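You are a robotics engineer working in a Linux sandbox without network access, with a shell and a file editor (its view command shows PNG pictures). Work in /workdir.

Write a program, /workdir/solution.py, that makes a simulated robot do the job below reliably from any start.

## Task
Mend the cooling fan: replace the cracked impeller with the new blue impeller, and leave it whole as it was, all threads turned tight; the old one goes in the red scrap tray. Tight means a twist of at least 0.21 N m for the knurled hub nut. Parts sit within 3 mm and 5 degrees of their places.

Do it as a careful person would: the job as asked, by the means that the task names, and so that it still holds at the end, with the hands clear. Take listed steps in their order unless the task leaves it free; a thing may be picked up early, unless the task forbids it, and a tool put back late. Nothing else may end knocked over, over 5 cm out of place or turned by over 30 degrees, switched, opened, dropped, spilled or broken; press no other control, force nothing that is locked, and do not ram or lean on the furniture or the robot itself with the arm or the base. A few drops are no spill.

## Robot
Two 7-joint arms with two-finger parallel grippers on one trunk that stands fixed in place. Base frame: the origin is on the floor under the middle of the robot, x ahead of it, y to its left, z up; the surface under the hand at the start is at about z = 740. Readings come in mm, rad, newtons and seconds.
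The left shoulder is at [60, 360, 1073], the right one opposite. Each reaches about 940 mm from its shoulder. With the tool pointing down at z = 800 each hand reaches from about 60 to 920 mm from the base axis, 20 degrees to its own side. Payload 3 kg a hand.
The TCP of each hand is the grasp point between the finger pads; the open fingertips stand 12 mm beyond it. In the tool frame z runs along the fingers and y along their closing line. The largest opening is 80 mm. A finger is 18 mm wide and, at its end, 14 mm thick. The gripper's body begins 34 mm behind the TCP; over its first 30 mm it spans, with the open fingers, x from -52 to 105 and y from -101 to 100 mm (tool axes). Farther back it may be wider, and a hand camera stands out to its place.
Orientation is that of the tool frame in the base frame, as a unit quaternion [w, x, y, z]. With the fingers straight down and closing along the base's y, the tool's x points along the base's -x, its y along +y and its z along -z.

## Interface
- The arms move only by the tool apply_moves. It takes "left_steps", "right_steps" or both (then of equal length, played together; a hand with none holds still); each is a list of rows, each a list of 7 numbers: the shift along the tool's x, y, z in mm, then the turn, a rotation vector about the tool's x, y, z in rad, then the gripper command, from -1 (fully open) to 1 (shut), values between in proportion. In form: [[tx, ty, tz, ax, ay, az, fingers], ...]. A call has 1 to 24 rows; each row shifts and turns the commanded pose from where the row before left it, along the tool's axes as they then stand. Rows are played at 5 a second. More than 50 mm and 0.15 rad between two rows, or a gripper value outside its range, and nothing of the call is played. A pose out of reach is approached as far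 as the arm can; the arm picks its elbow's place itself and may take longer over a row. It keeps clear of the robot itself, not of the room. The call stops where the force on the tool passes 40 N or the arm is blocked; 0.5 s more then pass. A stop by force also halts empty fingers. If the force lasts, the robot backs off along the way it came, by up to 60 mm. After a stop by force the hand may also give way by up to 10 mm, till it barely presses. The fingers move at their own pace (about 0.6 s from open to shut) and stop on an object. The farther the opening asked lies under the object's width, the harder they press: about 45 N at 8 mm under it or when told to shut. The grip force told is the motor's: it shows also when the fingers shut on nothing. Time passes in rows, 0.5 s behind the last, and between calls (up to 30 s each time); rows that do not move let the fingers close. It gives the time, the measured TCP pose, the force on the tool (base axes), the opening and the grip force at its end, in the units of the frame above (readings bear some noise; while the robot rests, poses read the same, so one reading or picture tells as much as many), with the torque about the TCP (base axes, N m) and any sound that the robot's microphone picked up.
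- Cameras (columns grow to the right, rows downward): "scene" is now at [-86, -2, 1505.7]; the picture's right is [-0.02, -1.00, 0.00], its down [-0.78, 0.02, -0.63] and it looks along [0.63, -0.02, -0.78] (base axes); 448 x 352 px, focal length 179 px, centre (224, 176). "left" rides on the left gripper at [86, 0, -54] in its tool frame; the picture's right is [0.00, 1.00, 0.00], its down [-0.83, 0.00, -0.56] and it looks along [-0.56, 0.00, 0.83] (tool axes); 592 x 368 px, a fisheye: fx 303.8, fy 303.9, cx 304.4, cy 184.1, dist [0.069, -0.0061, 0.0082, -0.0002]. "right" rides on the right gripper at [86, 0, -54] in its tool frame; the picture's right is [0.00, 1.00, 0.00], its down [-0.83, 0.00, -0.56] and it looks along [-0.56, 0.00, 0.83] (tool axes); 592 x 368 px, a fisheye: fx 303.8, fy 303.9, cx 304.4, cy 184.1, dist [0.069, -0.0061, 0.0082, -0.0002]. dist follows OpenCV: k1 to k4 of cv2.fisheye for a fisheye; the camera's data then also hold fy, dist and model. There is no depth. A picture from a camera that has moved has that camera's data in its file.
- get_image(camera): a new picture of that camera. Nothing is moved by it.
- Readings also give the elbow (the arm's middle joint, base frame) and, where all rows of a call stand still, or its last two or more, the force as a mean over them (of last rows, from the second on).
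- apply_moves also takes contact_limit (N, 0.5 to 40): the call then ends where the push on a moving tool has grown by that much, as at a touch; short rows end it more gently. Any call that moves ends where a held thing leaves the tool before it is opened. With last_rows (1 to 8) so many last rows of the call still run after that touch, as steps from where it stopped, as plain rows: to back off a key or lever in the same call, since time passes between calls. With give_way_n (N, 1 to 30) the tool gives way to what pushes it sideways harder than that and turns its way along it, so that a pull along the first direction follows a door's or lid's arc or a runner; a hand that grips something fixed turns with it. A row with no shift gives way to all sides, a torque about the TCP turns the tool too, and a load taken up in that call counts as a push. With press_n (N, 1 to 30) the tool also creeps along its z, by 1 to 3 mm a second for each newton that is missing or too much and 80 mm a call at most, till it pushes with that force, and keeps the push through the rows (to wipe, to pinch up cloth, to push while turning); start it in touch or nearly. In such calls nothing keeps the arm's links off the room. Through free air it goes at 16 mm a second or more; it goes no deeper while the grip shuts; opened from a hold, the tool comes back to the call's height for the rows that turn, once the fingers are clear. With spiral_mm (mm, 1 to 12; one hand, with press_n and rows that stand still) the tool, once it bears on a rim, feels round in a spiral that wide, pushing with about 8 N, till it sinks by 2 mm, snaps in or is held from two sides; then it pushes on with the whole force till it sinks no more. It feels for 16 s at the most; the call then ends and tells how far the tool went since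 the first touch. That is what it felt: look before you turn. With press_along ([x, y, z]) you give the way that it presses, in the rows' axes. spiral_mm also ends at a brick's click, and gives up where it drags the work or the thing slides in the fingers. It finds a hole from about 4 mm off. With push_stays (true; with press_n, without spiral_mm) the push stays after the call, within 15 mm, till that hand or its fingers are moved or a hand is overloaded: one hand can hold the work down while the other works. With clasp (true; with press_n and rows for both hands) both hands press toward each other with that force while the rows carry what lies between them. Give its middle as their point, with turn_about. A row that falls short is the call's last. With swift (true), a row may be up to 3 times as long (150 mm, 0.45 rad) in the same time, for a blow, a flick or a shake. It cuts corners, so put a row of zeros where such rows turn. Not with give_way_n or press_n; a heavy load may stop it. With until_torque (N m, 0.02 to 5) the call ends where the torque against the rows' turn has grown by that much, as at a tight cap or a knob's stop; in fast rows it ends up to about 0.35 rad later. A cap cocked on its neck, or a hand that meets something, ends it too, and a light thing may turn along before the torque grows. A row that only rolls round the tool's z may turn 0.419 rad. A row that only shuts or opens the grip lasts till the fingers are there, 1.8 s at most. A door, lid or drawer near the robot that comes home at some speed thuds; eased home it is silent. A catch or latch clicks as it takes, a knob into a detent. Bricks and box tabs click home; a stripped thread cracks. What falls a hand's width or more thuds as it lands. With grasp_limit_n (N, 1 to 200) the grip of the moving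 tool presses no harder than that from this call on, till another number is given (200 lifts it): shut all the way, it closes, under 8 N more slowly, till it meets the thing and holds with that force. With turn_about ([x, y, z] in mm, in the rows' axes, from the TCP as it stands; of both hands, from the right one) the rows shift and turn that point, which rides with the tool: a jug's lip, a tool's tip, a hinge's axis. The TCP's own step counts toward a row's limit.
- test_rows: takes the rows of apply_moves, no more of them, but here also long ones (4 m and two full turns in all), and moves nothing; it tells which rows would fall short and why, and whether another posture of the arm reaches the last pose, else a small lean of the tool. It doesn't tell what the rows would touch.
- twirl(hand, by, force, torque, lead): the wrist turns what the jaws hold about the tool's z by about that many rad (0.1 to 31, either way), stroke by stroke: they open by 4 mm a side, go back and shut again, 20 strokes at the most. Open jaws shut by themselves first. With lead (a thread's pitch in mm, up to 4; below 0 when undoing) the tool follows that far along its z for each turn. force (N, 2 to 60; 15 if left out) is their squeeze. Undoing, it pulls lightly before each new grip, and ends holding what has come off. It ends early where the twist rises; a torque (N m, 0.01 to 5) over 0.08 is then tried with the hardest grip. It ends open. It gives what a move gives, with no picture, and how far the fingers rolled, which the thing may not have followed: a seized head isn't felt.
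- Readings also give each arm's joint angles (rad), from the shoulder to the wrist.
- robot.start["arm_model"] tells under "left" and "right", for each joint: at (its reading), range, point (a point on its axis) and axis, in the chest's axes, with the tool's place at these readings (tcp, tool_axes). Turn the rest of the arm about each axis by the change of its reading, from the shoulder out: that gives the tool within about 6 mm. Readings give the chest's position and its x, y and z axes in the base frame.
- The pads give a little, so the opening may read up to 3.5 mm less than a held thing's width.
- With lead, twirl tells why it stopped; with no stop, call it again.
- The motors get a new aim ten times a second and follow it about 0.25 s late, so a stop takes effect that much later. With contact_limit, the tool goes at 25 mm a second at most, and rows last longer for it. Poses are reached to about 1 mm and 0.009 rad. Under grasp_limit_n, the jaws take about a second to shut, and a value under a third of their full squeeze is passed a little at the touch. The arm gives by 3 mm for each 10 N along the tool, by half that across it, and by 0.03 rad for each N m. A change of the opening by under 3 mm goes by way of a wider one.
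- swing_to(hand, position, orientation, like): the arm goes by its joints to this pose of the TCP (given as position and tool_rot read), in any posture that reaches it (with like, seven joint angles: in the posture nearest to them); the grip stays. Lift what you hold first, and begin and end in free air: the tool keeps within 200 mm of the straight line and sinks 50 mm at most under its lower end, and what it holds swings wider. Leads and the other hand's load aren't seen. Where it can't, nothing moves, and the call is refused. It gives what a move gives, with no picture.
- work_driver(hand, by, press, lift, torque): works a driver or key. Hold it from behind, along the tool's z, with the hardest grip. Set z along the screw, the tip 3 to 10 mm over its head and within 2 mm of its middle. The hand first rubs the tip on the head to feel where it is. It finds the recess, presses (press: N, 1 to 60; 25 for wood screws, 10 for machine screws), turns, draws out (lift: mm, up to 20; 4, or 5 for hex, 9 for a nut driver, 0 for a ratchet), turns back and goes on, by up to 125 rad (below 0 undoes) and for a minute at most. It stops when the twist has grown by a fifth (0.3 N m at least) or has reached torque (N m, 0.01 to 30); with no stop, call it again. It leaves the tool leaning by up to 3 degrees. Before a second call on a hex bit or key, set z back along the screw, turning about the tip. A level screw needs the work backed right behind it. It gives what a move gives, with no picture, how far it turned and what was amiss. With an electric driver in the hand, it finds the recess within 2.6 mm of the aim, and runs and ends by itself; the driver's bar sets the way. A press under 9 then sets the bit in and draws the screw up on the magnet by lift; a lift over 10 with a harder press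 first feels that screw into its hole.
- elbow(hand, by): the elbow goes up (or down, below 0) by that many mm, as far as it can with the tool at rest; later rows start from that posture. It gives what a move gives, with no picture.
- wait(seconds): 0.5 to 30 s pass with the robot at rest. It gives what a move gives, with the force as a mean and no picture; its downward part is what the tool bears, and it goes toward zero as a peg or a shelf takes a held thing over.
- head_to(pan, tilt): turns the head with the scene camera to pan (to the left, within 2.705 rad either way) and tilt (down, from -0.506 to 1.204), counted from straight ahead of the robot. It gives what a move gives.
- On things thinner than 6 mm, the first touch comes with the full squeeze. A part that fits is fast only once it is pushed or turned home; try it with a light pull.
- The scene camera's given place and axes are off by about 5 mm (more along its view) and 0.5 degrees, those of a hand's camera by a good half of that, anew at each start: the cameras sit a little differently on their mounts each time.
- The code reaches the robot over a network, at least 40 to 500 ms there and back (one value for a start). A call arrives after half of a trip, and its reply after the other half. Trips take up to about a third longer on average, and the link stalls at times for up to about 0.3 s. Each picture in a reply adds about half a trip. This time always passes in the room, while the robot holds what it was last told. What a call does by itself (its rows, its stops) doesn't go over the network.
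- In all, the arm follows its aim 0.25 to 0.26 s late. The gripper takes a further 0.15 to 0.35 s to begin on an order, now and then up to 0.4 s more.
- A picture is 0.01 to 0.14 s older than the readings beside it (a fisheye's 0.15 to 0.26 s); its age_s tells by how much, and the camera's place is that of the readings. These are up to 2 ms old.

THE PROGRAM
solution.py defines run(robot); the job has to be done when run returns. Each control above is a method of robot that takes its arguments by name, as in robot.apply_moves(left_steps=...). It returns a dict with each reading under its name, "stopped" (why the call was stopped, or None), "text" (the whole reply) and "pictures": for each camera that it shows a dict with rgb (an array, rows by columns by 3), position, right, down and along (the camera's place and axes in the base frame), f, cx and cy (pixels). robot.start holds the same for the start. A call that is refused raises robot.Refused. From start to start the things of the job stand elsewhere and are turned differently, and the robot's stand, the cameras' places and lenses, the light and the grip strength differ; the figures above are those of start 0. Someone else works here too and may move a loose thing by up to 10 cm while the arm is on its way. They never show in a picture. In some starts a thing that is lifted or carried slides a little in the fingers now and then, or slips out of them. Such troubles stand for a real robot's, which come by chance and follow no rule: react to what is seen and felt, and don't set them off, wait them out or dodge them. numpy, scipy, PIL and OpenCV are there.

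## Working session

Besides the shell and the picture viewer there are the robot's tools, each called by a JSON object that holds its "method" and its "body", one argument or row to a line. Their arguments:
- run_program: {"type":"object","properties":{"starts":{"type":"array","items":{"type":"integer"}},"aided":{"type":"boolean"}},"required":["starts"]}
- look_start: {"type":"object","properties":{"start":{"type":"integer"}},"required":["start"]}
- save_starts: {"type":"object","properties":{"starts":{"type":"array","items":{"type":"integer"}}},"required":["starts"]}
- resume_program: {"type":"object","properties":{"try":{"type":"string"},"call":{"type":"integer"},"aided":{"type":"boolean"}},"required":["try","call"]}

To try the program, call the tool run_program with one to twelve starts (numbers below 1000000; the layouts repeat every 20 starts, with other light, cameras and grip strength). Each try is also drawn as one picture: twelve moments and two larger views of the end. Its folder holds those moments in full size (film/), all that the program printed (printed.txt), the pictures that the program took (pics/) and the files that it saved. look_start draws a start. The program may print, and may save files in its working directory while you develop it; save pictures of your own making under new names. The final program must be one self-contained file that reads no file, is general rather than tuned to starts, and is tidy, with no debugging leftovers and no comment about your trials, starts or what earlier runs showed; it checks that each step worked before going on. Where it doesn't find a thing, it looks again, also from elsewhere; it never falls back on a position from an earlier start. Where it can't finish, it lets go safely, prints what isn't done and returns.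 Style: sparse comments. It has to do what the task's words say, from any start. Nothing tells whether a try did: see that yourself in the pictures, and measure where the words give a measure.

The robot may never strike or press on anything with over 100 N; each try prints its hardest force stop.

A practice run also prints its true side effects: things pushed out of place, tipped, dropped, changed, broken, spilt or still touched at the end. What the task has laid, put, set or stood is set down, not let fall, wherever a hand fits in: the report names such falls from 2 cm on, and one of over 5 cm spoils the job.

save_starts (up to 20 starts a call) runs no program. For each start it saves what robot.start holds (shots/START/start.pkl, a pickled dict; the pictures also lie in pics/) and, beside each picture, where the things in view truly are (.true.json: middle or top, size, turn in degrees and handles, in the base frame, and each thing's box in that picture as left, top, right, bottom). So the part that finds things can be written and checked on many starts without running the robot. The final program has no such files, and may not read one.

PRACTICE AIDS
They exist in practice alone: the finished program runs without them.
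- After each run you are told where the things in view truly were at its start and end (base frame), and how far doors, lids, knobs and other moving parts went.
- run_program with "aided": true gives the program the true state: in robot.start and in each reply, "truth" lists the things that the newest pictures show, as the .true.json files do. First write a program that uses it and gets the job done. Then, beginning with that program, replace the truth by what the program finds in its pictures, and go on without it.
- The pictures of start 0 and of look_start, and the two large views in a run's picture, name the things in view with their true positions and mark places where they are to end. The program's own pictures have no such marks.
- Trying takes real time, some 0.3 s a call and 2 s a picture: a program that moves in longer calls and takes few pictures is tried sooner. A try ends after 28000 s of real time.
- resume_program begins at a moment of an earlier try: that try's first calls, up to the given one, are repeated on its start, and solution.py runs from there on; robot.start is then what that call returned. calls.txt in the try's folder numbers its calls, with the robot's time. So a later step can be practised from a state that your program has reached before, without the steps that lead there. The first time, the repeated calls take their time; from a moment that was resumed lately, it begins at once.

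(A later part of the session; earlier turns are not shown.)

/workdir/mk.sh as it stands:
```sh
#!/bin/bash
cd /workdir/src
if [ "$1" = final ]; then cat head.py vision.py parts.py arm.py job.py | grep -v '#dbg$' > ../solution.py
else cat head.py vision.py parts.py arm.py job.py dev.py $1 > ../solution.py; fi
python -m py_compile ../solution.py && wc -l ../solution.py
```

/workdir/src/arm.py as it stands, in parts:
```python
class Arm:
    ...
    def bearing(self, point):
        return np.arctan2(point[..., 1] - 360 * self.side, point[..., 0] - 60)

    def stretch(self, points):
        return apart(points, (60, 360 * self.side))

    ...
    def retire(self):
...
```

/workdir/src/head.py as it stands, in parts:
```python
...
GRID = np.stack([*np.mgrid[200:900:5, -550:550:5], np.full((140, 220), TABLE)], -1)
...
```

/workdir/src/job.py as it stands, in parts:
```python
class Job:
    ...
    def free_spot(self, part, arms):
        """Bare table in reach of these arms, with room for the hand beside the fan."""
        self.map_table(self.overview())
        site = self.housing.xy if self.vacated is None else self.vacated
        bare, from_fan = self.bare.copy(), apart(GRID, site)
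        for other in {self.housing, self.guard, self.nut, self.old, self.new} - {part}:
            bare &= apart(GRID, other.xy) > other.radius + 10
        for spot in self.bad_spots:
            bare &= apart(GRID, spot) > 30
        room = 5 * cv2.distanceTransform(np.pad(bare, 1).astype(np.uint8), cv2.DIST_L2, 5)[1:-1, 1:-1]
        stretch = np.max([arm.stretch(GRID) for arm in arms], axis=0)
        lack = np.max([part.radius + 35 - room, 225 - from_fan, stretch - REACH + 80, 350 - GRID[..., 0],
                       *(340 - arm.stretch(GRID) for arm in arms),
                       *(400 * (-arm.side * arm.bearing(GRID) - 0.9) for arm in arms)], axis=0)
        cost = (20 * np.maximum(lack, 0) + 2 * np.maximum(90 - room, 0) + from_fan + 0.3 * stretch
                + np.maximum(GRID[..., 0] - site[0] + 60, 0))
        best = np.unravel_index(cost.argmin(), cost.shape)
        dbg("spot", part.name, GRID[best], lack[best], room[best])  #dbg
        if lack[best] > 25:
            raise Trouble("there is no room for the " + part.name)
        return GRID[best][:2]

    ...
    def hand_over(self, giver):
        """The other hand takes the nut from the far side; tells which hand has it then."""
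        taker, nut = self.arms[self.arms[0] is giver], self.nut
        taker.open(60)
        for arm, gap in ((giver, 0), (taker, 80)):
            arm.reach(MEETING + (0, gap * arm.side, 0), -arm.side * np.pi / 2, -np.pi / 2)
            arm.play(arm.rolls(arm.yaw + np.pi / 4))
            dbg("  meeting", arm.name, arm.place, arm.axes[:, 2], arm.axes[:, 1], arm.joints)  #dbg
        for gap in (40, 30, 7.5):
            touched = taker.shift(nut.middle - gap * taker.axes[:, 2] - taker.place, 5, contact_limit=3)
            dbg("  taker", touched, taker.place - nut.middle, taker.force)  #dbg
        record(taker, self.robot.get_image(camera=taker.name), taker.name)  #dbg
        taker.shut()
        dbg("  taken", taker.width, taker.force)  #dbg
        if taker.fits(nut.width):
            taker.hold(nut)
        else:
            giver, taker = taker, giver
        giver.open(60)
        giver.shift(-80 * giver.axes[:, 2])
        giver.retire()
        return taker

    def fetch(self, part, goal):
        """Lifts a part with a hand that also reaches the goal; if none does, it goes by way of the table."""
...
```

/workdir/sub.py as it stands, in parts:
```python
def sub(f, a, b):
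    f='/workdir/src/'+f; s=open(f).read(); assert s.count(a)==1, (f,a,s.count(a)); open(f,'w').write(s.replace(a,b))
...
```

```bash
cd /workdir && cat src/vision.py src/parts.py src/dev.py src/drops.py
```

```text
class View:
    """A picture with its camera. mount is the camera's shift from the given origin and its turn, in its own axes."""

    def __init__(self, picture, origin, mount):
        self.lens, self.origin, self.mount = picture, origin, mount
        self.axes = np.array([picture[key] for key in ("right", "down", "along")]).T
        self.rgb = np.asarray(picture["rgb"], np.float32)

    def eye(self):
        return self.origin + self.axes @ self.mount[:3]

    def project(self, points):
        x, y, z = np.moveaxis((points - self.eye()) @ (self.axes @ turn(*self.mount[3:])), -1, 0)
        lens = self.lens
        if lens.get("model") == "fisheye":
            off_axis = np.hypot(x, y) + 1e-9
            angle = np.arctan2(off_axis, z)
            scale = angle * np.polyval([*lens["dist"][::-1], 1], np.minimum(angle, 1.4) ** 2) / off_axis
        else:
            scale = 1 / np.maximum(z, 1e-3)
        return np.stack([lens["cx"] + lens["f"] * x * scale, lens["cy"] + lens.get("fy", lens["f"]) * y * scale], -1)

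    def sample(self, pixels):
        return cv2.remap(self.rgb, pixels.astype(np.float32), None, cv2.INTER_LINEAR, borderMode=cv2.BORDER_REPLICATE)

    def shows(self, pixels, margin=2):
        return ((pixels > margin) & (pixels < np.array(self.rgb.shape[1::-1]) - 1 - margin)).all(-1)


class Line:
    """A curve on a part. Its tint is stronger to its left, seen from above, or on it for a wire.

    behind lists the discs (radius, height) that may hide it."""

    def __init__(self, curve, count, tint, copies=1, wire=False, behind=()):
        def points(share):
            radius, angle, height = np.broadcast_arrays(*curve(np.tile(share, copies)))
            angle = angle + np.repeat(np.arange(copies), count) * 2 * np.pi / copies
            return np.stack([radius * np.cos(angle), radius * np.sin(angle), height], -1)
        share = (np.arange(count) + 0.5) / count
        self.points, self.ahead = points(share), points(share + 0.002)
        self.tint, self.copies, self.wire, self.behind = np.array(tint), copies, wire, behind


def ring(radius, height, tint, count=90, **options):
    return Line(lambda share: (radius, 2 * np.pi * share, height), count, tint, **options)


def trace(view, line, pose, reach):
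    """Looks across a line for its edge: its points in sight, the pixels found, their normals and contrast."""
    points = line.points
    pixels = view.project(placed(pose, points))
    along = view.project(placed(pose, line.ahead)) - pixels
    along /= np.linalg.norm(along, axis=1, keepdims=True) + 1e-9
    keep = view.shows(pixels, 5)
    eye = (view.eye() - pose[:3]) @ attitude(pose)
    for radius, height in line.behind:
        crossing = eye + (points - eye) * ((height - eye[2]) / (points[:, 2:] - eye[2]))
        keep &= np.hypot(*crossing[:, :2].T) > radius
    points, pixels, along = points[keep], pixels[keep], along[keep]
    normals = along[:, ::-1] * [-1, 1]
    if not len(points):
        return points, pixels, normals, np.zeros(0)
    steps = np.arange(-reach - 6, reach + 6.1, 0.5)
    across = pixels[:, None] + steps[:, None] * normals[:, None]
    profile = sum(view.sample(across + side * along[:, None]) for side in (-1.2, 0, 1.2)) @ line.tint / 3
    if line.wire:
        response = gaussian_filter1d(profile, 2, axis=1) - gaussian_filter1d(profile, 6, axis=1)
    else:
        response = -6 * gaussian_filter1d(profile, 2, axis=1, order=1)
    best = 12 + np.argmax((response * np.exp(-0.5 * (steps / reach / 1.2) ** 2))[:, 12:-12], axis=1)
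    rows = np.arange(len(best))
    best += np.argmax(response[rows[:, None], best[:, None] + [-1, 0, 1]], axis=1) - 1
    before, peak, after = (response[rows, best + k] for k in (-1, 0, 1))
    offset = steps[best] + 0.25 * (before - after) / np.minimum(before - 2 * peak + after, -1e-6)
    contrast = np.where((peak >= before) & (peak >= after), peak, 0)
    return points, pixels + offset[:, None] * normals, normals, contrast


def edges(view, shape, pose, reach):
    """The clear edges near a shape's lines, and how many were looked for."""
    found, tried = [], 0
    for line in shape:
        *columns, contrast = trace(view, line, pose, reach)
        clear = contrast > max(0.4 * np.percentile([0, *contrast], 75), 2.5)
        found.append([column[clear] for column in columns])
        tried += len(contrast)
    return [np.concatenate(column) for column in zip(*found)], tried


def fit(views, shape, pose, slack, reaches, calibrate=False):
    """Lays a shape onto its edges; tells its pose and the share of its lines that was found.

    slack tells how far each number of the pose may be off. calibrate also mends the views' common mount."""
    mount = views[0].mount
    guess = np.r_[pose, mount]
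    slack = np.r_[slack, np.repeat([3.0, 0.006], 3) * calibrate]
    free = slack > 0

    def misses(change):
        state = guess.copy()
        state[free] += change * slack[free]
        pose[:], mount[:] = state[:6], state[6:]
        return np.concatenate([((view.project(placed(pose, points)) - pixels) * normals).sum(1)
                               for view, (points, pixels, normals) in zip(views, found)])

    def cost(change):
        miss = misses(change) / max(reach / 6, 0.4)
        return np.r_[0.3 * np.sign(miss) * np.sqrt(np.log1p(miss ** 2)), change]

    pose, change = np.array(pose, float), np.zeros(free.sum())
    for reach in reaches:
        found, tried = zip(*(edges(view, shape, pose, reach) for view in views))
        change = least_squares(cost, change, x_scale="jac", max_nfev=12).x
        miss = misses(change)
    near = max(1.2, 200 / np.linalg.norm(pose[:3] - views[0].eye()))
    return pose, (abs(miss) < near).sum() / max(sum(tried), 40)


def search(view, shape, pose, shifts, spins, gap, count=1):
    """The shifts and spins of a pose at which the picture changes most across the shape's lines, each with its score."""
    scores = np.zeros((len(spins), len(shifts)))
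    for score, spin in zip(scores, spins):
        trial = pose + level((0, 0), 0, spin)
        for line in shape:
            points = placed(trial, line.points[::2])
            left = np.cross(attitude(trial)[:, 2], placed(trial, line.ahead[::2]) - points)
            left *= gap / np.linalg.norm(left, axis=1, keepdims=True)
            sides = [view.project(shifts[:, None] + points + side * left) for side in (1 - line.wire, -1)]
            step = (view.sample(sides[0]) - view.sample(sides[1])) @ line.tint
            score += (np.tanh(step / 25) * view.shows(sides[0]) * view.shows(sides[1])).sum(1)
    found = []
    while len(found) < count and scores.max() > -np.inf:
        spin, shift = np.unravel_index(scores.argmax(), scores.shape)
        found.append((pose + np.r_[shifts[shift], 0, 0, spins[spin]], scores.max()))
        scores[:, np.linalg.norm(shifts - shifts[shift], axis=1) < 14] = -np.inf
    return found


def best_match(*arguments):
    return search(*arguments)[0][0]


LIGHT, DARK = (0.33, 0.33, 0.33), (-0.33, -0.33, -0.33)
GREY, BLUE, BEIGE, BRASS, RED = (0.5, -1, 0.5), (-0.5, -0.5, 1), (0.8, 1, -0.9), (1, 0, -1), (1, -1, 0)


class Part:
    """width is where the fingers hold it, grip the height of the tool's point over its underside then.

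    It is fast while it is fixed to the fan, and stray from being gripped until it is set down."""

    def __init__(self, name, outline, details, radius, height, copies=0, width=None, grip=None):
        self.name, self.outline, self.shape = name, outline, outline + details
        self.radius, self.height, self.width, self.grip = radius, height, width, grip
        self.period = 2 * np.pi / copies if copies else 0.0
        self.spins = np.arange(-12, 12) * self.period / 24 if copies else np.zeros(1)
        self.pose, self.fast, self.stray = None, False, False

    @property
    def xy(self):
        return self.pose[:2].copy()

    @property
    def z(self):
        return self.pose[2]

    @property
    def middle(self):
        return placed(self.pose, self.height / 2 * UP)

    @property
    def lean(self):
        return np.hypot(*self.pose[3:5])

    def locate(self, view, span, depth=0, enough=0.5):
        """Looks for the part within span of its last place; with depth, it may also lie a little higher, lower or aslant."""
        shifts = lattice(4, span, span, 0)
        starts = [pose for rise in np.arange(-(depth // 8), depth // 8 + 1) * 8.0
                  for pose, _ in search(view, self.outline, self.pose + level((0, 0), rise), shifts, self.spins[::6], 4, 2)]
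        return self.settle(view, [self.pose] + starts, np.array([8, 0.1, 0.1]) * (depth > 0), enough)

    def hunt(self, view, span):
        """Looks for the part at any height and slant."""
        shifts, found = lattice(6, span, span, 0), []
        for slant, count in ((0, 1), (0.25, 6), (0.5, 12), (0.75, 12)):
            for lean in slant * heading(np.arange(count) * 2 * np.pi / count).T:
                for z in np.arange(TABLE + 0.8 * self.radius * np.sin(slant), SHAFT_TIP + 15, 18):
                    found += search(view, self.outline, np.r_[self.xy, z, lean, 0], shifts, self.spins[::6], 4, 2)
        starts = [pose for pose, _ in sorted(found, key=lambda match: -match[1])[:12]]
        return self.settle(view, [self.pose] + starts, np.array([15, 0.25, 0.25]), 0.5)

    def settle(self, view, starts, give, enough):
        """Takes the best fit from these first guesses, if enough of the part is seen."""
        slack, best = [10, 10, *give, 0.2 * (self.period > 0)], None
        for pose in starts:
            pose = best_match(view, self.shape, pose, lattice(2, 2, 2, 4 * give.any()), self.spins[::2], 2.5)
            pose = fit([view], self.shape, pose, slack, (10, 5))[0]
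            pose = best_match(view, [line for line in self.shape if line.copies > 1], pose, np.zeros((1, 3)), self.spins, 2.5)
            pose, share = fit([view], self.shape, pose, slack, (8, 4, 3))
            seen(self, view, pose, share, give[0])  #dbg
            if share > enough and pose[2] > TABLE - 10:
                best, enough = pose, share
                if share > 0.75:
                    break
        if best is None:
            return False
        if self.period:
            best[5] = self.pose[5] + wrap(best[5] - self.pose[5], self.period)
        self.pose = best
        return True


class Nut(Part):
    """A brass disc with a collar under it."""

    def __init__(self):
        super().__init__("nut", self.face(14), [], 14, 14, width=26.6, grip=14.5)
        self.solids = [np.concatenate([ring(radius, z - 7, BRASS, 24).points for z in ends])
                       for radius, ends in ((13.8, (4, 14)), (8, (0, 4)))]

    @staticmethod
    def face(height):
        return [ring(13.42, height, BRASS, 48), ring(4.26, 14, (-1, 0, 0.3), 20)]

    def sight(self, views, span):
        """Finds it by its colour, flat or on its rim, from views all round."""
        places, votes, masks = lattice(4, span, span, 36) + at(self.xy, TABLE + 40), 0, [brass(view) for view in views]
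        for view, mask in zip(views, masks):
            size = 28 * view.lens["f"] / np.linalg.norm(at(self.xy, TABLE) - view.eye())
            blobs = cv2.GaussianBlur(mask, None, size / 4) - cv2.GaussianBlur(mask, None, size)
            votes += map_coordinates(np.sqrt(np.maximum(blobs, 0)), view.project(places).T[::-1], order=1)

        def misfit(middle, axes):
            total = 0
            for view, mask in zip(views, masks):
                drawn = np.zeros(mask.shape, np.uint8)
                for solid in self.solids:
                    pixels = view.project(solid @ axes.T + middle)
                    cv2.fillConvexPoly(drawn, cv2.convexHull(np.int32(16 * pixels)), 1, shift=4)
                total += (0.4 - cv2.mean(mask, drawn)[0]) * cv2.countNonZero(drawn)
            return total

        place = places[votes.argmax()]
        options = {"initial_simplex": place + 3 * np.eye(4, 3, -1), "maxfev": 70}
        ways = [np.eye(3)] + [turn(0, 0, step * np.pi / 8) @ turn(0, np.pi / 2, 0) for step in range(16)]
        fits = [minimize(misfit, place, (axes,), "Nelder-Mead", options=options) for axes in ways]
        best = np.argmin([match.fun for match in fits])
        middle, axes = fits[best].x, ways[best]
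        self.info = [votes.max(), fits[best].fun, fits[0].fun, min(match.fun for match in fits[1:]), middle[2], 0, 0]  #dbg
        if votes.max() < 0.9 or fits[best].fun > -100:
            return False
        # Upside down, its disc lies 4 mm lower.
        shares = [fit(views, self.face(height), level(fits[0].x, TABLE), [3, 3, 1, 0, 0, 0], (5, 3, 2))[1] for height in (14, 10)]
        self.info[5:] = shares  #dbg
        if middle[2] < TABLE + 18 and max(shares) > 0.7 or middle[2] < TABLE + 9 and best == 0:
            middle, axes = at(fits[0].x, TABLE + 7), turn(0, 3.14 * np.argmax(shares), 0)
        self.pose = pose_of(middle - 7 * axes[:, 2], axes)
        sighted(self, middle, fits[best].fun)  #dbg
        return True


def brass(view):
    """How much each pixel looks like brass, or like glare on it."""
    warm = view.rgb[..., :2].min(-1)
    mask = np.clip(5 * (warm - view.rgb[..., 2] - 4) / (warm + 10) - 1, 0, 1)
    return np.maximum(mask, (view.rgb[..., 0] > 235) * cv2.dilate(cv2.blur(mask, (3, 3)), np.ones((41, 41))))


def make_housing():
    outline = [ring(85.9, 54, DARK, behind=[(85.9, 2.7)])]
    return Part("housing", outline, [ring(85.9, 2.7, DARK, behind=[(85.9, 54)])], 86, 59, width=7.5, grip=62)


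def make_guard():
    knob = [(19, 37), (19, 28)]
    wires = [ring(radius, height, LIGHT, wire=True, behind=knob)
             for radius, height in ((28, 19.6), (37.5, 19.4), (47, 19.2), (56.5, 18.9), (66, 16.2), (75.5, 12.05))]
    spokes = Line(lambda s: (26 + 50 * s, 0, 20.4 + 2.7 * s - 9.7 * s ** 3), 16, (0.8, -0.7, 0.5), 6, True, knob)
    rim = ring(90.5, 9.1, GREY, behind=[(90.5, 0), (86, -46)])
    return Part("guard", [rim], wires + [spokes], 91, 37, 6, width=35, grip=36)


def make_impeller(name, tint):
    def edge(count, curve):
        return Line(curve, count, tint, 5, behind=[(26, 32)])
    blades = [edge(14, lambda s: (68.5, np.radians(-14.7 + 57.5 * s), 5 + 15.3 * s)),
              edge(7, lambda s: (38.5 + 30 * s, np.radians(-22.3 + 7.6 * s), 2.6 + 2.4 * s)),
              edge(7, lambda s: (68.5 - 30 * s, np.radians(42.8 - 9 * s - 2.5 * s * s), 20.3 - 3.5 * s))]
    return Part(name, blades[:1], blades[1:] + [ring(4.7, 32, DARK, 16)], 69, 32, 5, width=51, grip=33.5)


def make_tray():
    side = Line(lambda s: (np.hypot(90, 150 * s - 75), np.arctan2(150 * s - 75, 90), 27), 20, RED, 4)
    return Part("tray", [side], [], 127, 28, 4)


import pickle, traceback, sys
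LOG = []; LAST = {}; NOW = {'phase': ''}
SHORT = {'fan housing': 'housing', 'finger guard': 'guard', 'knurled hub nut': 'nut', 'cracked impeller': 'old', 'blue impeller': 'new', 'red scrap tray': 'tray'}
MINE = {'housing': 'housing', 'guard': 'guard', 'nut': 'nut', 'cracked impeller': 'old', 'blue impeller': 'new', 'tray': 'tray'}
BOTTOM = {'guard': 18.5, 'housing': 29.5, 'nut': 7, 'new': 16, 'old': 16, 'tray': 14}
np.set_printoptions(suppress=True, linewidth=200)
import builtins
OUT = open('log.txt', 'w')
def print(*a, **k):
    builtins.print(*a, file=OUT, flush=True)
    if str(a[0]).startswith(('While', 'Not done', 'The fan is', 'Traceback')): builtins.print('[%.0f]' % LAST.get('time', 0), *a)
def dbg(*a):
    print('[%.0f]' % LAST.get('time', 0), *[np.round(x, 2) if isinstance(x, (np.ndarray, float, np.floating)) else x for x in a])
def note(arm, options):
    LAST.update(arm.reply)
    for l in arm.reply['text'].split('\n'):
        if l.startswith(('left_', 'right_', 'chest', 'head', 'time', 'left joints', 'right joints', 'stops so far')) or 'changed by as much as was asked' in l or not l.strip(): continue
        print('   ##', arm.name, arm.reply['time'], arm.place.round(1), l[:200])
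def record(arm, reply, camera):
    p = reply['pictures'][camera]
    T = {SHORT[t['name']]: t for t in reply.get('truth', []) if t['name'] in SHORT and 'centre' in t}
    e = {k: v for k, v in p.items() if k != 'rgb'}
    f = sys._getframe(2)
    e.update(label=f.f_code.co_name + '<' + f.f_back.f_code.co_name, phase=NOW['phase'], camera=camera, jpg=None, png=cv2.imencode('.png', p['rgb'])[1], truth=T, time=LAST.get('time', 0), seen=[])
    if arm: e.update(mount=arm.mount, load=arm.load and MINE[arm.load.name])
    for h in ('left', 'right'):
        for k in ('position', 'tool_rot', 'grip_width'): e[h + '_' + k] = LAST.get(h + '_' + k)
    LOG.append(e)
def seen(part, view, pose, share, depth):
    span = 0
    e = LOG[-1]; n = MINE[part.name]; e['seen'].append((n, pose.copy(), share, span, depth))
    t = e['truth'].get(n)
    err = (pose[:3] + attitude(pose)[:, 2] * BOTTOM[n] - [*t['centre'][:2], np.mean(t['foot_top_z'])]).round(1) if t else pose[:3].round(1)
    if share > 0.3: print('      seen', len(LOG) - 1, e['label'], n, depth, 'share %.2f' % share, 'err' if t else 'at', err, 'lean %.1f' % np.degrees(np.hypot(*pose[3:5])))
def sighted(nut, disc, fun):
    t = next((e['truth']['nut'] for e in LOG[:-4:-1] if 'nut' in e['truth']), None)
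    dbg('  sighted', len(LOG) - 3, 'disc', disc, 'lean %.0f dir %.0f' % (np.degrees(nut.lean), np.degrees(np.arctan2(-nut.pose[3], nut.pose[4]))), 'fun %.0f' % fun, t and ('err', (nut.middle - t['centre']).round(1), 'true', t['centre'], 't', t['tilt']))
def tell(tag):
    print('[%.0f] %s: ' % (LAST.get('time', 0), tag) + '; '.join(f"{k} {[int(v) for v in t['centre']]} {t['yaw']:.0f} t{t['tilt']}" for k, t in LOG[-1]['truth'].items()))
def phase(job, name):
    if LOG: tell('state')
    NOW['phase'] = name; print('=====', name)
def mishap(job):
    for arm in job.arms:
        if np.linalg.norm(arm.place - arm.home) > 20:
            arm.robot.wait(seconds=1.0); record(arm, job.robot.get_image(camera=arm.name), arm.name); tell('MISHAP %d' % (len(LOG) - 1))
def gauge(arm, middle):
    if not GAUGE: return
    T = {SHORT[t['name']]: t for t in arm.robot.get_image(camera=arm.name).get('truth', []) if t['name'] in SHORT and 'centre' in t}
    if 'nut' in T and 'housing' in T: dbg('    gauge hand %.1f nut-housing %.0f housing %.0f twist %.2f z %.1f w %.1f' % (np.degrees(middle - arm.yaw), -wrap(T['nut']['yaw'] - T['housing']['yaw'], 360), T['housing']['yaw'], arm.twist, arm.place[2], arm.width), arm.force, arm.reply[arm.name + '_grip_force'])
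GAUGE = False
_run = run
def run(robot):
    try: _run(robot)
    except Exception: print(traceback.format_exc())
    finally:
        if LOG: tell('end')
        pickle.dump(LOG, open('data.pkl', 'wb'))

ROUNDS = 5
def trial(robot):
    job = Job(robot); nut = job.nut
    rng = np.random.default_rng(int(abs(robot.start['pictures']['scene']['position'][0]) * 1000 + robot.start['pictures']['scene']['f'] * 100) + SEED)
    def attempt(name, step):
        for k in range(6):
            try:
                if k: job.recover()
                phase(job, name); step(); return k
            except (Trouble, robot.Refused) as trouble:
                print('Trouble: %s: %s' % (name, trouble)); mishap(job)
    for name, step in (('survey', job.survey), ('guard', job.remove_guard), ('nut', job.remove_nut)):
        if attempt(name, step) is None: return print('Not done', name)
    results = []
    for n in range(ROUNDS):
        over_fan = n != 2
        def drop():
            arm = job.fetch(nut, job.housing)
            away = nut.xy - job.housing.xy; away /= np.linalg.norm(away)
            d = rng.uniform(30, 75) if over_fan else rng.uniform(100, 230)
            goal = job.housing.xy + d * away
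            arm.carry(goal, CARRY if over_fan else rng.uniform(785, 822) if d > 190 else CARRY)
            if not over_fan and rng.random() < 0.6: arm.reach(arm.place + (0, 0, 15), arm.yaw, rng.uniform(0.5, 1.0) * (1 if away[0] < -0.3 else -0.6))
            arm.open(45); arm.reach(at(arm.place, 880)); arm.rest(5)
            print('DROP at %.0f' % d)
        if attempt('drop %d' % n, drop) is None: break
        mishap(job); t = LOG[-1]['truth'].get('nut')
        k = attempt('right %d' % n, lambda: job.set_aside(nut))
        mishap(job); u = LOG[-1]['truth'].get('nut')
        results.append('%s->%s(%s)' % (t and 'r%.0f z%.0f t%.0f' % (apart(t['centre'], job.housing.xy), t['centre'][2], t['tilt']), u and 'z%.0f t%.0f' % (u['centre'][2], u['tilt']), k))
        if k is None: break
    builtins.print('; '.join(results)); print('RESULTS', results)
    job.recover()
_run = trial
SEED = 2
```

```bash
cd /workdir && cat > /tmp/ed1.py <<'E'
import sys; sys.path.insert(0,'/workdir')
from sub import *
sub('src/job.py', """        giver.retire()
        return taker
""", """        giver.retire()
        taker.retire()
        return taker
""")
sub('src/job.py', """                       *(340 - arm.stretch(GRID) for arm in arms),
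                       *(400 * (-arm.side * arm.bearing(GRID) - 0.9) for arm in arms)], axis=0)
""", """                       *(340 - arm.stretch(GRID) for arm in arms)], axis=0)
""")
E
cat sub.py; python /tmp/ed1.py; sed -i 's/^SEED = 2/SEED = 3/; s/^ROUNDS = 5/ROUNDS = 4/' src/drops.py; ./mk.sh drops.py; diff <(cat v/src_042/job.py) src/job.py | head -50
```

```text
def sub(f, a, b):
    f='/workdir/src/'+f; s=open(f).read(); assert s.count(a)==1, (f,a,s.count(a)); open(f,'w').write(s.replace(a,b))
def between(f, a, b, new):
    f='/workdir/src/'+f; s=open(f).read(); i=s.index(a); j=s.index(b,i); open(f,'w').write(s[:i]+new+s[j:])
1254 ../solution.py
7c7
<         self.housing, self.guard, self.nut, self.tray = make_housing(), make_guard(), make_nut(), make_tray()
---
>         self.housing, self.guard, self.nut, self.tray = make_housing(), make_guard(), Nut(), make_tray()
10a11
>         self.table_hue, self.bare, self.vacated = None, False, None
22a24,26
>     def hand_for(self, part):
>         return min(self.arms, key=lambda arm: (not arm.calibrated, arm.stretch(part.xy)))
> 
36a41,43
>                 if part is self.nut:
>                     part.stray = True
>                     break
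49a57,73
>     def sight_nut(self):
>         """Finds out how the dropped nut lies; tells which hand is over it, if it was found."""
>         nut, z, heights = self.nut, 880, [960, 1040]
>         for _ in range(5):
>             arm, aim, views = self.hand_for(nut), nut.xy, []
>             self.call(arm)
>             for swing in sorted((-2, 0, 2), reverse=arm.yaw > arm.mid_yaw(aim)):
>                 yaw = arm.mid_yaw(aim) + swing
>                 arm.reach(at(arm.near(aim - 20 * heading(yaw)), z), yaw)
>                 views.append(arm.look())
>             found = nut.sight(views, z - 680)
>             if found and z == 880 and apart(nut.xy, aim) < 40:
>                 return arm
>             if not (found or heights):
>                 break
>             z = 880 if found else heights.pop(0)
> 
67a92,100
>     def map_table(self, view):
>         """Notes where the table is bare. What the grey arms hide stays as it was last seen."""
>         rgb = cv2.GaussianBlur(view.sample(view.project(GRID)), None, 1.2)
>         hue = rgb / (rgb.sum(-1, keepdims=True) + 1)
>         if self.table_hue is None:
>             self.table_hue = np.median(hue[(apart(GRID, self.guard.xy) < 220) & (rgb[..., 1] > rgb[..., 0])], axis=0)
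>         unlike = np.linalg.norm(hue - self.table_hue, axis=-1)
>         self.bare = (unlike < 0.03) | (self.bare & (unlike < 0.12))
> 
70,76c103,105
<         view = self.overview()
<         grid = np.stack([*np.mgrid[200:900:5, -550:550:5], np.full((140, 220), TABLE)], -1)
<         rgb = cv2.GaussianBlur(view.sample(view.project(grid)), None, 1.2)
<         hue = rgb / (rgb.sum(-1, keepdims=True) + 1)
<         from_fan = apart(grid, self.housing.xy)
<         table = np.median(hue[(from_fan < 220) & (rgb[..., 1] > rgb[..., 0])], axis=0)
<         bare = np.linalg.norm(hue - table, axis=-1) < 0.03Traceback (most recent call last):
  File "/tmp/ed1.py", line 3, in <module>
    sub('src/job.py', """        giver.retire()
    ~~~^^^^^^^^^^^^^^^^^^^^^^^^^^^^^^^^^^^^^^^^
            return taker
            ^^^^^^^^^^^^
    ...<2 lines>...
            return taker
            ^^^^^^^^^^^^
    """)
    ^^^^
  File "/workdir/sub.py", line 2, in sub
    f='/workdir/src/'+f; s=open(f).read(); assert s.count(a)==1, (f,a,s.count(a)); open(f,'w').write(s.replace(a,b))
                           ~~~~^^^
FileNotFoundError: [Errno 2] No such file or directory: '/workdir/src/src/job.py'
```

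```bash
cd /workdir && sed -i "s#'src/job.py'#'job.py'#" /tmp/ed1.py && python /tmp/ed1.py && ./mk.sh drops.py && grep -n "taker.retire\|0.9) for" src/job.py
```

```text
1254 ../solution.py
299:        taker.retire()
```

{"method": "run_program", "body": {
  "starts": [1,3,5,7,9,11,13,15],
  "aided": true
}}

```text
start 1: the program ran to its end; ended at 779 s after 457 calls; force stops 0; side effects: none; picture: runs/047_start1/film.png
truly, at the start (base frame, mm): fan housing middle [540.0, 53.0, 770.0], turned -112.0 degrees; blue impeller middle [723.0, 278.0, 756.0], turned 86.0 degrees; knurled hub nut middle [540.0, 53.0, 795.0], turned -112.0 degrees; finger guard middle [540.0, 53.0, 808.0], turned -112.0 degrees; cracked impeller middle [540.0, 52.0, 772.0], turned -112.0 degrees; red scrap tray top [670.0, -254.0, 744.0], turned -91.0 degrees; red scrap tray middle [670.0, -254.0, 754.0], turned -91.0 degrees; leaflet middle [887.0, -74.0, 873.0], turned -90.0 degrees
truly, at the end (base frame, mm): fan housing middle [534.0, 55.0, 770.0], turned -111.0 degrees; blue impeller middle [723.0, 278.0, 756.0], turned 86.0 degrees; knurled hub nut middle [367.0, -100.0, 747.0], turned 142.0 degrees; finger guard middle [350.0, 175.0, 758.0], turned -81.0 degrees; cracked impeller middle [534.0, 54.0, 772.0], turned -113.0 degrees; red scrap tray top [670.0, -254.0, 744.0], turned -91.0 degrees; red scrap tray middle [670.0, -254.0, 754.0], turned -91.0 degrees
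r49 z782 t0->z747 t0(0); r61 z785 t32->z747 t0(0); r178 z747 t0->z747 t0(0); r45 z775 t19->z747 t0(0)

start 3: the program ran to its end; ended at 1881 s after 1014 calls; force stops 0; side effects: none; picture: runs/047_start3/film.png
truly, at the start (base frame, mm): fan housing middle [615.0, -60.0, 770.0], turned -78.0 degrees; blue impeller middle [659.0, 188.0, 756.0], turned 98.0 degrees; knurled hub nut middle [615.0, -60.0, 795.0], turned -78.0 degrees; finger guard middle [615.0, -60.0, 808.0], turned -78.0 degrees; cracked impeller middle [615.0, -60.0, 772.0], turned -78.0 degrees; red scrap tray top [609.0, -312.0, 744.0], turned -103.0 degrees; red scrap tray middle [609.0, -312.0, 754.0], turned -103.0 degrees; leaflet middle [909.0, 58.0, 873.0], turned -91.0 degrees
truly, at the end (base frame, mm): fan housing middle [604.0, -58.0, 770.0], turned -84.0 degrees; blue impeller middle [659.0, 188.0, 756.0], turned 98.0 degrees; knurled hub nut middle [405.0, 50.0, 747.0], turned 50.0 degrees; finger guard middle [406.0, -140.0, 758.0], turned -99.0 degrees; cracked impeller middle [604.0, -59.0, 772.0], turned -74.0 degrees; red scrap tray top [609.0, -312.0, 744.0], turned -103.0 degrees; red scrap tray middle [609.0, -312.0, 754.0], turned -103.0 degrees
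r44 z753 t59->z747 t0(2); r47 z753 t58->z747 t0(0); r152 z747 t180->z747 t0(0); r46 z755 t125->z747 t0(0)

start 5: the program ran to its end; ended at 1213 s after 739 calls; force stops 0; side effects: none; picture: runs/047_start5/film.png
truly, at the start (base frame, mm): fan housing middle [660.0, 49.0, 770.0], turned -103.0 degrees; blue impeller middle [691.0, 275.0, 756.0], turned -95.0 degrees; knurled hub nut middle [660.0, 49.0, 795.0], turned -103.0 degrees; finger guard middle [660.0, 49.0, 808.0], turned -103.0 degrees; cracked impeller middle [660.0, 49.0, 772.0], turned -103.0 degrees; red scrap tray top [631.0, -271.0, 744.0], turned -111.0 degrees; red scrap tray middle [631.0, -271.0, 754.0], turned -111.0 degrees; leaflet middle [908.0, -5.0, 873.0], turned -92.0 degrees
truly, at the end (base frame, mm): fan housing middle [662.0, 51.0, 770.0], turned -102.0 degrees; blue impeller middle [694.0, 279.0, 756.0], turned -94.0 degrees; knurled hub nut middle [527.0, 352.0, 747.0], turned -3.0 degrees; finger guard middle [471.0, 170.0, 758.0], turned -63.0 degrees; cracked impeller middle [662.0, 51.0, 772.0], turned -102.0 degrees; red scrap tray top [631.0, -271.0, 744.0], turned -111.0 degrees; red scrap tray middle [631.0, -271.0, 754.0], turned -111.0 degrees
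r57 z753 t54->z747 t0(0); r57 z753 t52->z747 t0(0); r149 z747 t180->z747 t0(0); r56 z753 t52->z747 t0(0)

start 7: the program ran to its end; ended at 1426 s after 952 calls; force stops 0; side effects: fr nut on the floor; picture: runs/047_start7/film.png
truly, at the start (base frame, mm): fan housing middle [617.0, -36.0, 770.0], turned -91.0 degrees; blue impeller middle [479.0, 182.0, 756.0], turned -78.0 degrees; knurled hub nut middle [617.0, -36.0, 795.0], turned -91.0 degrees; finger guard middle [617.0, -36.0, 808.0], turned -91.0 degrees; cracked impeller middle [617.0, -36.0, 772.0], turned -91.0 degrees; red scrap tray top [504.0, -273.0, 744.0], turned -99.0 degrees; red scrap tray middle [504.0, -273.0, 754.0], turned -99.0 degrees; leaflet middle [873.0, -66.0, 873.0], turned -84.0 degrees
truly, at the end (base frame, mm): fan housing middle [615.0, -38.0, 770.0], turned -87.0 degrees; blue impeller middle [479.0, 182.0, 756.0], turned -78.0 degrees; knurled hub nut middle [839.0, -1091.0, 14.0], turned 149.0 degrees; finger guard middle [390.0, -50.0, 758.0], turned -91.0 degrees; cracked impeller middle [615.0, -38.0, 772.0], turned -86.0 degrees; red scrap tray top [504.0, -273.0, 744.0], turned -99.0 degrees; red scrap tray middle [504.0, -273.0, 754.0], turned -99.0 degrees
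r63 z774 t103->z747 t0(1); r61 z776 t86->z747 t0(0); r949 z14 t90->z14 t90(None)

start 9: the program ran to its end; ended at 1119 s after 734 calls; force stops 0; side effects: none; picture: runs/047_start9/film.png
truly, at the start (base frame, mm): fan housing middle [654.0, 33.0, 770.0], turned -109.0 degrees; blue impeller middle [582.0, 276.0, 756.0], turned -39.0 degrees; knurled hub nut middle [654.0, 33.0, 795.0], turned -109.0 degrees; finger guard middle [654.0, 33.0, 808.0], turned -109.0 degrees; cracked impeller middle [654.0, 33.0, 772.0], turned -109.0 degrees; red scrap tray top [547.0, -220.0, 744.0], turned -115.0 degrees; red scrap tray middle [547.0, -220.0, 754.0], turned -115.0 degrees
truly, at the end (base frame, mm): fan housing middle [659.0, 29.0, 770.0], turned -116.0 degrees; blue impeller middle [582.0, 276.0, 756.0], turned -39.0 degrees; knurled hub nut middle [441.0, -50.0, 747.0], turned -73.0 degrees; finger guard middle [449.0, 130.0, 758.0], turned -76.0 degrees; cracked impeller middle [659.0, 29.0, 772.0], turned -116.0 degrees; red scrap tray top [547.0, -222.0, 744.0], turned -114.0 degrees; red scrap tray middle [547.0, -222.0, 754.0], turned -114.0 degrees
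r57 z753 t55->z747 t0(2); r52 z753 t56->z747 t0(1); r108 z747 t180->z747 t0(0); r55 z788 t85->z747 t0(0)

start 11: the program ran to its end; ended at 1782 s after 1034 calls; force stops 1, the hardest at 40 N; side effects: fr nut on the floor; picture: runs/047_start11/film.png
truly, at the start (base frame, mm): fan housing middle [572.0, -119.0, 770.0], turned -114.0 degrees; blue impeller middle [585.0, 125.0, 756.0], turned -147.0 degrees; knurled hub nut middle [572.0, -119.0, 795.0], turned -114.0 degrees; finger guard middle [572.0, -119.0, 808.0], turned -114.0 degrees; cracked impeller middle [572.0, -119.0, 772.0], turned -114.0 degrees; red scrap tray top [567.0, -378.0, 744.0], turned -99.0 degrees; red scrap tray middle [567.0, -378.0, 754.0], turned -99.0 degrees
truly, at the end (base frame, mm): fan housing middle [386.0, -245.0, 770.0], turned -105.0 degrees; blue impeller middle [585.0, 125.0, 756.0], turned -147.0 degrees; knurled hub nut middle [992.0, -907.0, 7.0], turned 28.0 degrees; finger guard middle [395.0, 21.0, 758.0], turned -124.0 degrees; cracked impeller middle [386.0, -244.0, 772.0], turned -109.0 degrees; red scrap tray top [567.0, -378.0, 744.0], turned -99.0 degrees; red scrap tray middle [567.0, -378.0, 754.0], turned -99.0 degrees
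r36 z782 t113->z747 t0(1); r48 z755 t106->z747 t0(0); r146 z747 t0->z747 t0(0); r161 z772 t66->z7 t180(None)

start 13: the program ran to its end; ended at 938 s after 582 calls; force stops 0; side effects: none; picture: runs/047_start13/film.png
truly, at the start (base frame, mm): fan housing middle [612.0, -16.0, 770.0], turned -73.0 degrees; blue impeller middle [400.0, 93.0, 756.0], turned -13.0 degrees; knurled hub nut middle [612.0, -16.0, 795.0], turned -73.0 degrees; finger guard middle [612.0, -16.0, 808.0], turned -73.0 degrees; cracked impeller middle [612.0, -16.0, 772.0], turned -73.0 degrees; red scrap tray top [605.0, -283.0, 744.0], turned -65.0 degrees; red scrap tray middle [605.0, -283.0, 754.0], turned -65.0 degrees; leaflet middle [864.0, 5.0, 873.0], turned -93.0 degrees
truly, at the end (base frame, mm): fan housing middle [606.0, -17.0, 770.0], turned -73.0 degrees; blue impeller middle [403.0, 91.0, 756.0], turned -1.0 degrees; knurled hub nut middle [483.0, 196.0, 747.0], turned 160.0 degrees; finger guard middle [415.0, -130.0, 758.0], turned -114.0 degrees; cracked impeller middle [606.0, -18.0, 772.0], turned -76.0 degrees; red scrap tray top [605.0, -283.0, 744.0], turned -65.0 degrees; red scrap tray middle [605.0, -283.0, 754.0], turned -65.0 degrees
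r59 z773 t121->z747 t0(1); r58 z749 t25->z747 t0(0); r228 z747 t3->z747 t0(0); r42 z780 t168->z747 t0(1)

start 15: the program ran to its end; ended at 1070 s after 590 calls; force stops 0; side effects: none; picture: runs/047_start15/film.png
truly, at the start (base frame, mm): fan housing middle [560.0, 54.0, 770.0], turned -81.0 degrees; blue impeller middle [632.0, 276.0, 756.0], turned -96.0 degrees; knurled hub nut middle [560.0, 54.0, 795.0], turned -81.0 degrees; finger guard middle [560.0, 54.0, 808.0], turned -81.0 degrees; cracked impeller middle [560.0, 53.0, 772.0], turned -81.0 degrees; red scrap tray top [679.0, -244.0, 744.0], turned -95.0 degrees; red scrap tray middle [679.0, -244.0, 754.0], turned -95.0 degrees
truly, at the end (base frame, mm): fan housing middle [562.0, 56.0, 770.0], turned -77.0 degrees; blue impeller middle [632.0, 276.0, 756.0], turned -96.0 degrees; knurled hub nut middle [398.0, -100.0, 747.0], turned -76.0 degrees; finger guard middle [435.0, 290.0, 758.0], turned -27.0 degrees; cracked impeller middle [563.0, 56.0, 772.0], turned -82.0 degrees; red scrap tray top [679.0, -244.0, 744.0], turned -95.0 degrees; red scrap tray middle [679.0, -244.0, 754.0], turned -95.0 degrees
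r51 z752 t48->z747 t0(0); r55 z754 t75->z747 t0(0); r105 z747 t0->z747 t0(0); r47 z779 t165->z747 t0(0)
```

```bash
cd /workdir && grep -n "Trouble" runs/047_start*/log.txt | cut -c1-170; awk '/===== drop 3/,0' runs/047_start11/log.txt | grep -v "seen\|home" | cut -c1-260 | head -70
```

```text
runs/047_start1/log.txt:129:Trouble: drop 2: the nut isn't under the hand
runs/047_start11/log.txt:89:Trouble: drop 0: the nut isn't under the hand
runs/047_start11/log.txt:121:Trouble: right 0: the right hand can't get to [ 372. -239.  880.]
runs/047_start11/log.txt:137:Trouble: drop 1: the nut slipped out of the right hand
runs/047_start11/log.txt:224:Trouble: right 3: the nut slipped out of the right hand
runs/047_start11/log.txt:242:Trouble: right 3: the nut isn't to be found
runs/047_start11/log.txt:260:Trouble: right 3: the nut isn't to be found
runs/047_start11/log.txt:278:Trouble: right 3: the nut isn't to be found
runs/047_start11/log.txt:296:Trouble: right 3: the nut isn't to be found
runs/047_start11/log.txt:312:Trouble: right 3: the housing slipped out of the right hand
runs/047_start13/log.txt:112:Trouble: right 0: the nut slipped out of the right hand
runs/047_start13/log.txt:220:Trouble: right 3: the nut slipped out of the left hand
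runs/047_start3/log.txt:114:Trouble: right 0: the nut slipped out of the right hand
runs/047_start3/log.txt:162:Trouble: right 0: the nut slipped out of the left hand
runs/047_start3/log.txt:237:Trouble: drop 2: the fingers missed the nut
runs/047_start3/log.txt:290:Trouble: drop 3: the nut slipped out of the right hand
runs/047_start5/log.txt:171:Trouble: drop 2: the nut isn't under the hand
runs/047_start7/log.txt:119:Trouble: right 0: the right hand can't get to [ 359. -200.  836.]
runs/047_start7/log.txt:197:Trouble: right 2: the nut isn't to be found
runs/047_start7/log.txt:215:Trouble: right 2: the nut isn't to be found
runs/047_start7/log.txt:233:Trouble: right 2: the nut isn't to be found
runs/047_start7/log.txt:254:Trouble: right 2: the nut isn't to be found
runs/047_start7/log.txt:272:Trouble: right 2: the nut isn't to be found
runs/047_start7/log.txt:293:Trouble: right 2: the nut isn't to be found
runs/047_start9/log.txt:85:Trouble: drop 0: the nut isn't under the hand
runs/047_start9/log.txt:107:Trouble: right 0: the housing slipped out of the left hand
runs/047_start9/log.txt:127:Trouble: right 0: the nut slipped out of the left hand
runs/047_start9/log.txt:186:Trouble: right 1: the housing slipped out of the left hand
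===== drop 3
[902]   grasp nut False [-0.19 -0.38  1.31] 26.4 [0. 0.]
[903]   weight [ 0.03  0.17 -0.31]
[906]   hold nut [-0.29 -0.02 16.9 ] [-0.32  0.71  0.  ]
DROP at 56
[914] MISHAP 115: housing [565, -119, 770] -107 t0; new [585, 125, 756] -147 t0; nut [524, -161, 772] 11 t66; guard [395, 21, 758] -124 t0; old [565, -119, 773] -112 t2; tray [567, -378, 754] -99 t0
[914] state: housing [565, -119, 770] -107 t0; new [585, 125, 756] -147 t0; nut [524, -161, 772] 11 t66; guard [395, 21, 758] -124 t0; old [565, -119, 773] -112 t2; tray [567, -378, 754] -99 t0
===== right 3
[930]   sighted 116 disc [ 525.72 -159.12  773.05] lean 90 dir -90 fun -1103 ('err', array([1.7, 1.9, 1. ]), 'true', [524.0, -161.0, 772.0], 't', 66)
[943]   grasp nut True [0.67 0.2  6.75] 13.7 [45.59 -0.  ]
[945]   weight [ 0.21 -0.34 -0.52]
[948]   hold nut [-4.39  5.23 14.26] [ 89.57   0.   -90.44]
[948] spot nut [ 385. -255.  740.] -0.61 115.0
Trouble: right 3: the nut slipped out of the right hand
[950] MISHAP 121: housing [565, -119, 770] -107 t0; new [585, 125, 756] -147 t0; nut [992, -907, 7] 28 t180; guard [395, 21, 758] -124 t0; old [566, -119, 772] -111 t0; tray [567, -378, 754] -99 t0
[957] state: housing [565, -119, 770] -107 t0; new [585, 125, 756] -147 t0; nut [992, -907, 7] 28 t180; guard [395, 21, 758] -124 t0; old [566, -119, 772] -111 t0; tray [567, -378, 754] -99 t0
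===== right 3
[1021]   grasp housing False [-1.    0.11 -0.5 ] 7.2 [0. 0.]
[1023]   weight [-0.07  0.2  -7.04]
[1026]   hold housing [-1.7   0.21 61.46] [-0.06 -0.58 -0.12]
[1026] spot housing [ 385. -245.  740.] 6.0 115.0
[1036]   put housing 0.15
[1100]   grasp housing False [-0.26 -1.07  0.3 ] 7.1 [0. 0.]
[1102]   weight [ 0.04  0.08 -6.46]
[1105]   hold housing [-0.79  0.29 62.15] [-0.03 -0.57 -0.12]
[1114]   put housing 0.15
Trouble: right 3: the nut isn't to be found
[1117] MISHAP 145: housing [568, -119, 770] -107 t0; new [585, 125, 756] -147 t0; nut [992, -907, 7] 28 t180; guard [395, 21, 758] -124 t0; old [568, -120, 772] -110 t0; tray [567, -378, 754] -99 t0
[1122] state: housing [568, -119, 770] -107 t0; new [585, 125, 756] -147 t0; nut [992, -907, 7] 28 t180; guard [395, 21, 758] -124 t0; old [568, -120, 772] -110 t0; tray [567, -378, 754] -99 t0
===== right 3
[1184]   grasp housing False [-0.02  0.98  1.  ] 7.2 [0. 0.]
[1186]   weight [-0.18 -0.14 -6.97]
[1189]   hold housing [-0.2   0.08 62.93] [-0.01 -0.65 -0.  ]
[1189] spot housing [ 385. -240.  740.] 5.35 115.98
[1198]   put housing 0.17
[1263]   grasp housing False [-0.38  0.25  0.6 ] 7.0 [0. 0.]
[1265]   weight [-0.18  0.15 -6.84]
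[1269]   hold housing [-0.77  0.2  62.48] [-0.25 -0.97 -0.23]
[1279]   put housing 0.22
Trouble: right 3: the nut isn't to be found
[1282] MISHAP 169: housing [568, -119, 770] -106 t0; new [585, 125, 756] -147 t0; nut [992, -907, 7] 28 t180; guard [395, 21, 758] -124 t0; old [568, -119, 772] -110 t0; tray [567, -378, 754] -99 t0
[1290] state: housing [568, -119, 770] -106 t0; new [585, 125, 756] -147 t0; nut [992, -907, 7] 28 t180; guard [395, 21, 758] -124 t0; old [568, -119, 772] -110 t0; tray [567, -378, 754] -99 t0
===== right 3
[1354]   grasp housing False [-0.05  1.19 -0.2 ] 7.1 [0. 0.]
[1356]   weight [-0.07 -0.09 -6.84]
[1359]   hold housing [-0.13  0.26 68.84] [-0.25 -0.25 -0.23]
[1359] spot housing [ 385. -240.  740.] 5.63 115.98
[1369]   put housing 0.06
[1432]   grasp housing False [ 0.41 -0.07 -1.  ] 7.1 [0. 0.]
[1434]   weight [-0.02  0.03 -6.85]
[1438]   hold housing [-0.2  -0.04 60.89] [-0.05 -0.58 -0.12]
[1449]   put housing 0.31
Trouble: right 3: the nut isn't to be found
[1452] MISHAP 193: housing [568, -117, 770] -105 t0; new [585, 125, 756] -147 t0; nut [992, -907, 7] 28 t180; guard [395, 21, 758] -124 t0; old [568, -116, 772] -109 t0; tray [567, -378, 754] -99 t0
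[1460] state: housing [568, -117, 770] -105 t0; new [585, 125, 756] -147 t0; nut [992, -907, 7] 28 t180; guard [395, 21, 758] -124 t0; old [568, -116, 772] -109 t0; tray [567, -378, 754] -99 t0
===== right 3
[1523]   grasp housing False [ 0.2  -0.05 -0.6 ] 7.3 [0. 0.]
[1525]   weight [-0.09  0.35 -6.84]
[1528]   hold housing [-0.08  0.22 61.35] [-0.06 -0.63 -0.12]
[1528] spot housing [ 385. -240.  740.] 5.02 115.98
[1538]   put housing 0.35
[1602]   grasp housing False [-0.79  1.65  0.6 ] 7.1 [0. 0.]
[1604]   weight [-0.2   0.08 -6.62]
[1608]   hold housing [-0.99  0.15 62.45] [ 0.06 -0.95 -0.01]
[1618]   put housing 0.15
Trouble: right 3: the nut isn't to be found
[1620] MISHAP 217: housing [568, -120, 770] -105 t0; new [585, 125, 756] -147 t0; nut [992, -907, 7] 28 t180; guard [395, 21, 758] -124 t0; old [568, -120, 772] -109 t0; tray [567, -378, 754] -99 t0
[1628] state: housing [568, -120, 770] -105 t0; new [585, 125, 756] -147 t0; nut [992, -907, 7] 28 t180; guard [395, 21, 758] -124 t0; old [568, -120, 772] -109 t0; tray [567, -378, 754] -99 t0
===== right 3
[1689]   grasp housing False [ 0.16 -0.14 -0.8 ] 7.5 [0. 0.]
```

```bash
cd /workdir && ./mk.sh
```

```text
1218 ../solution.py
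```

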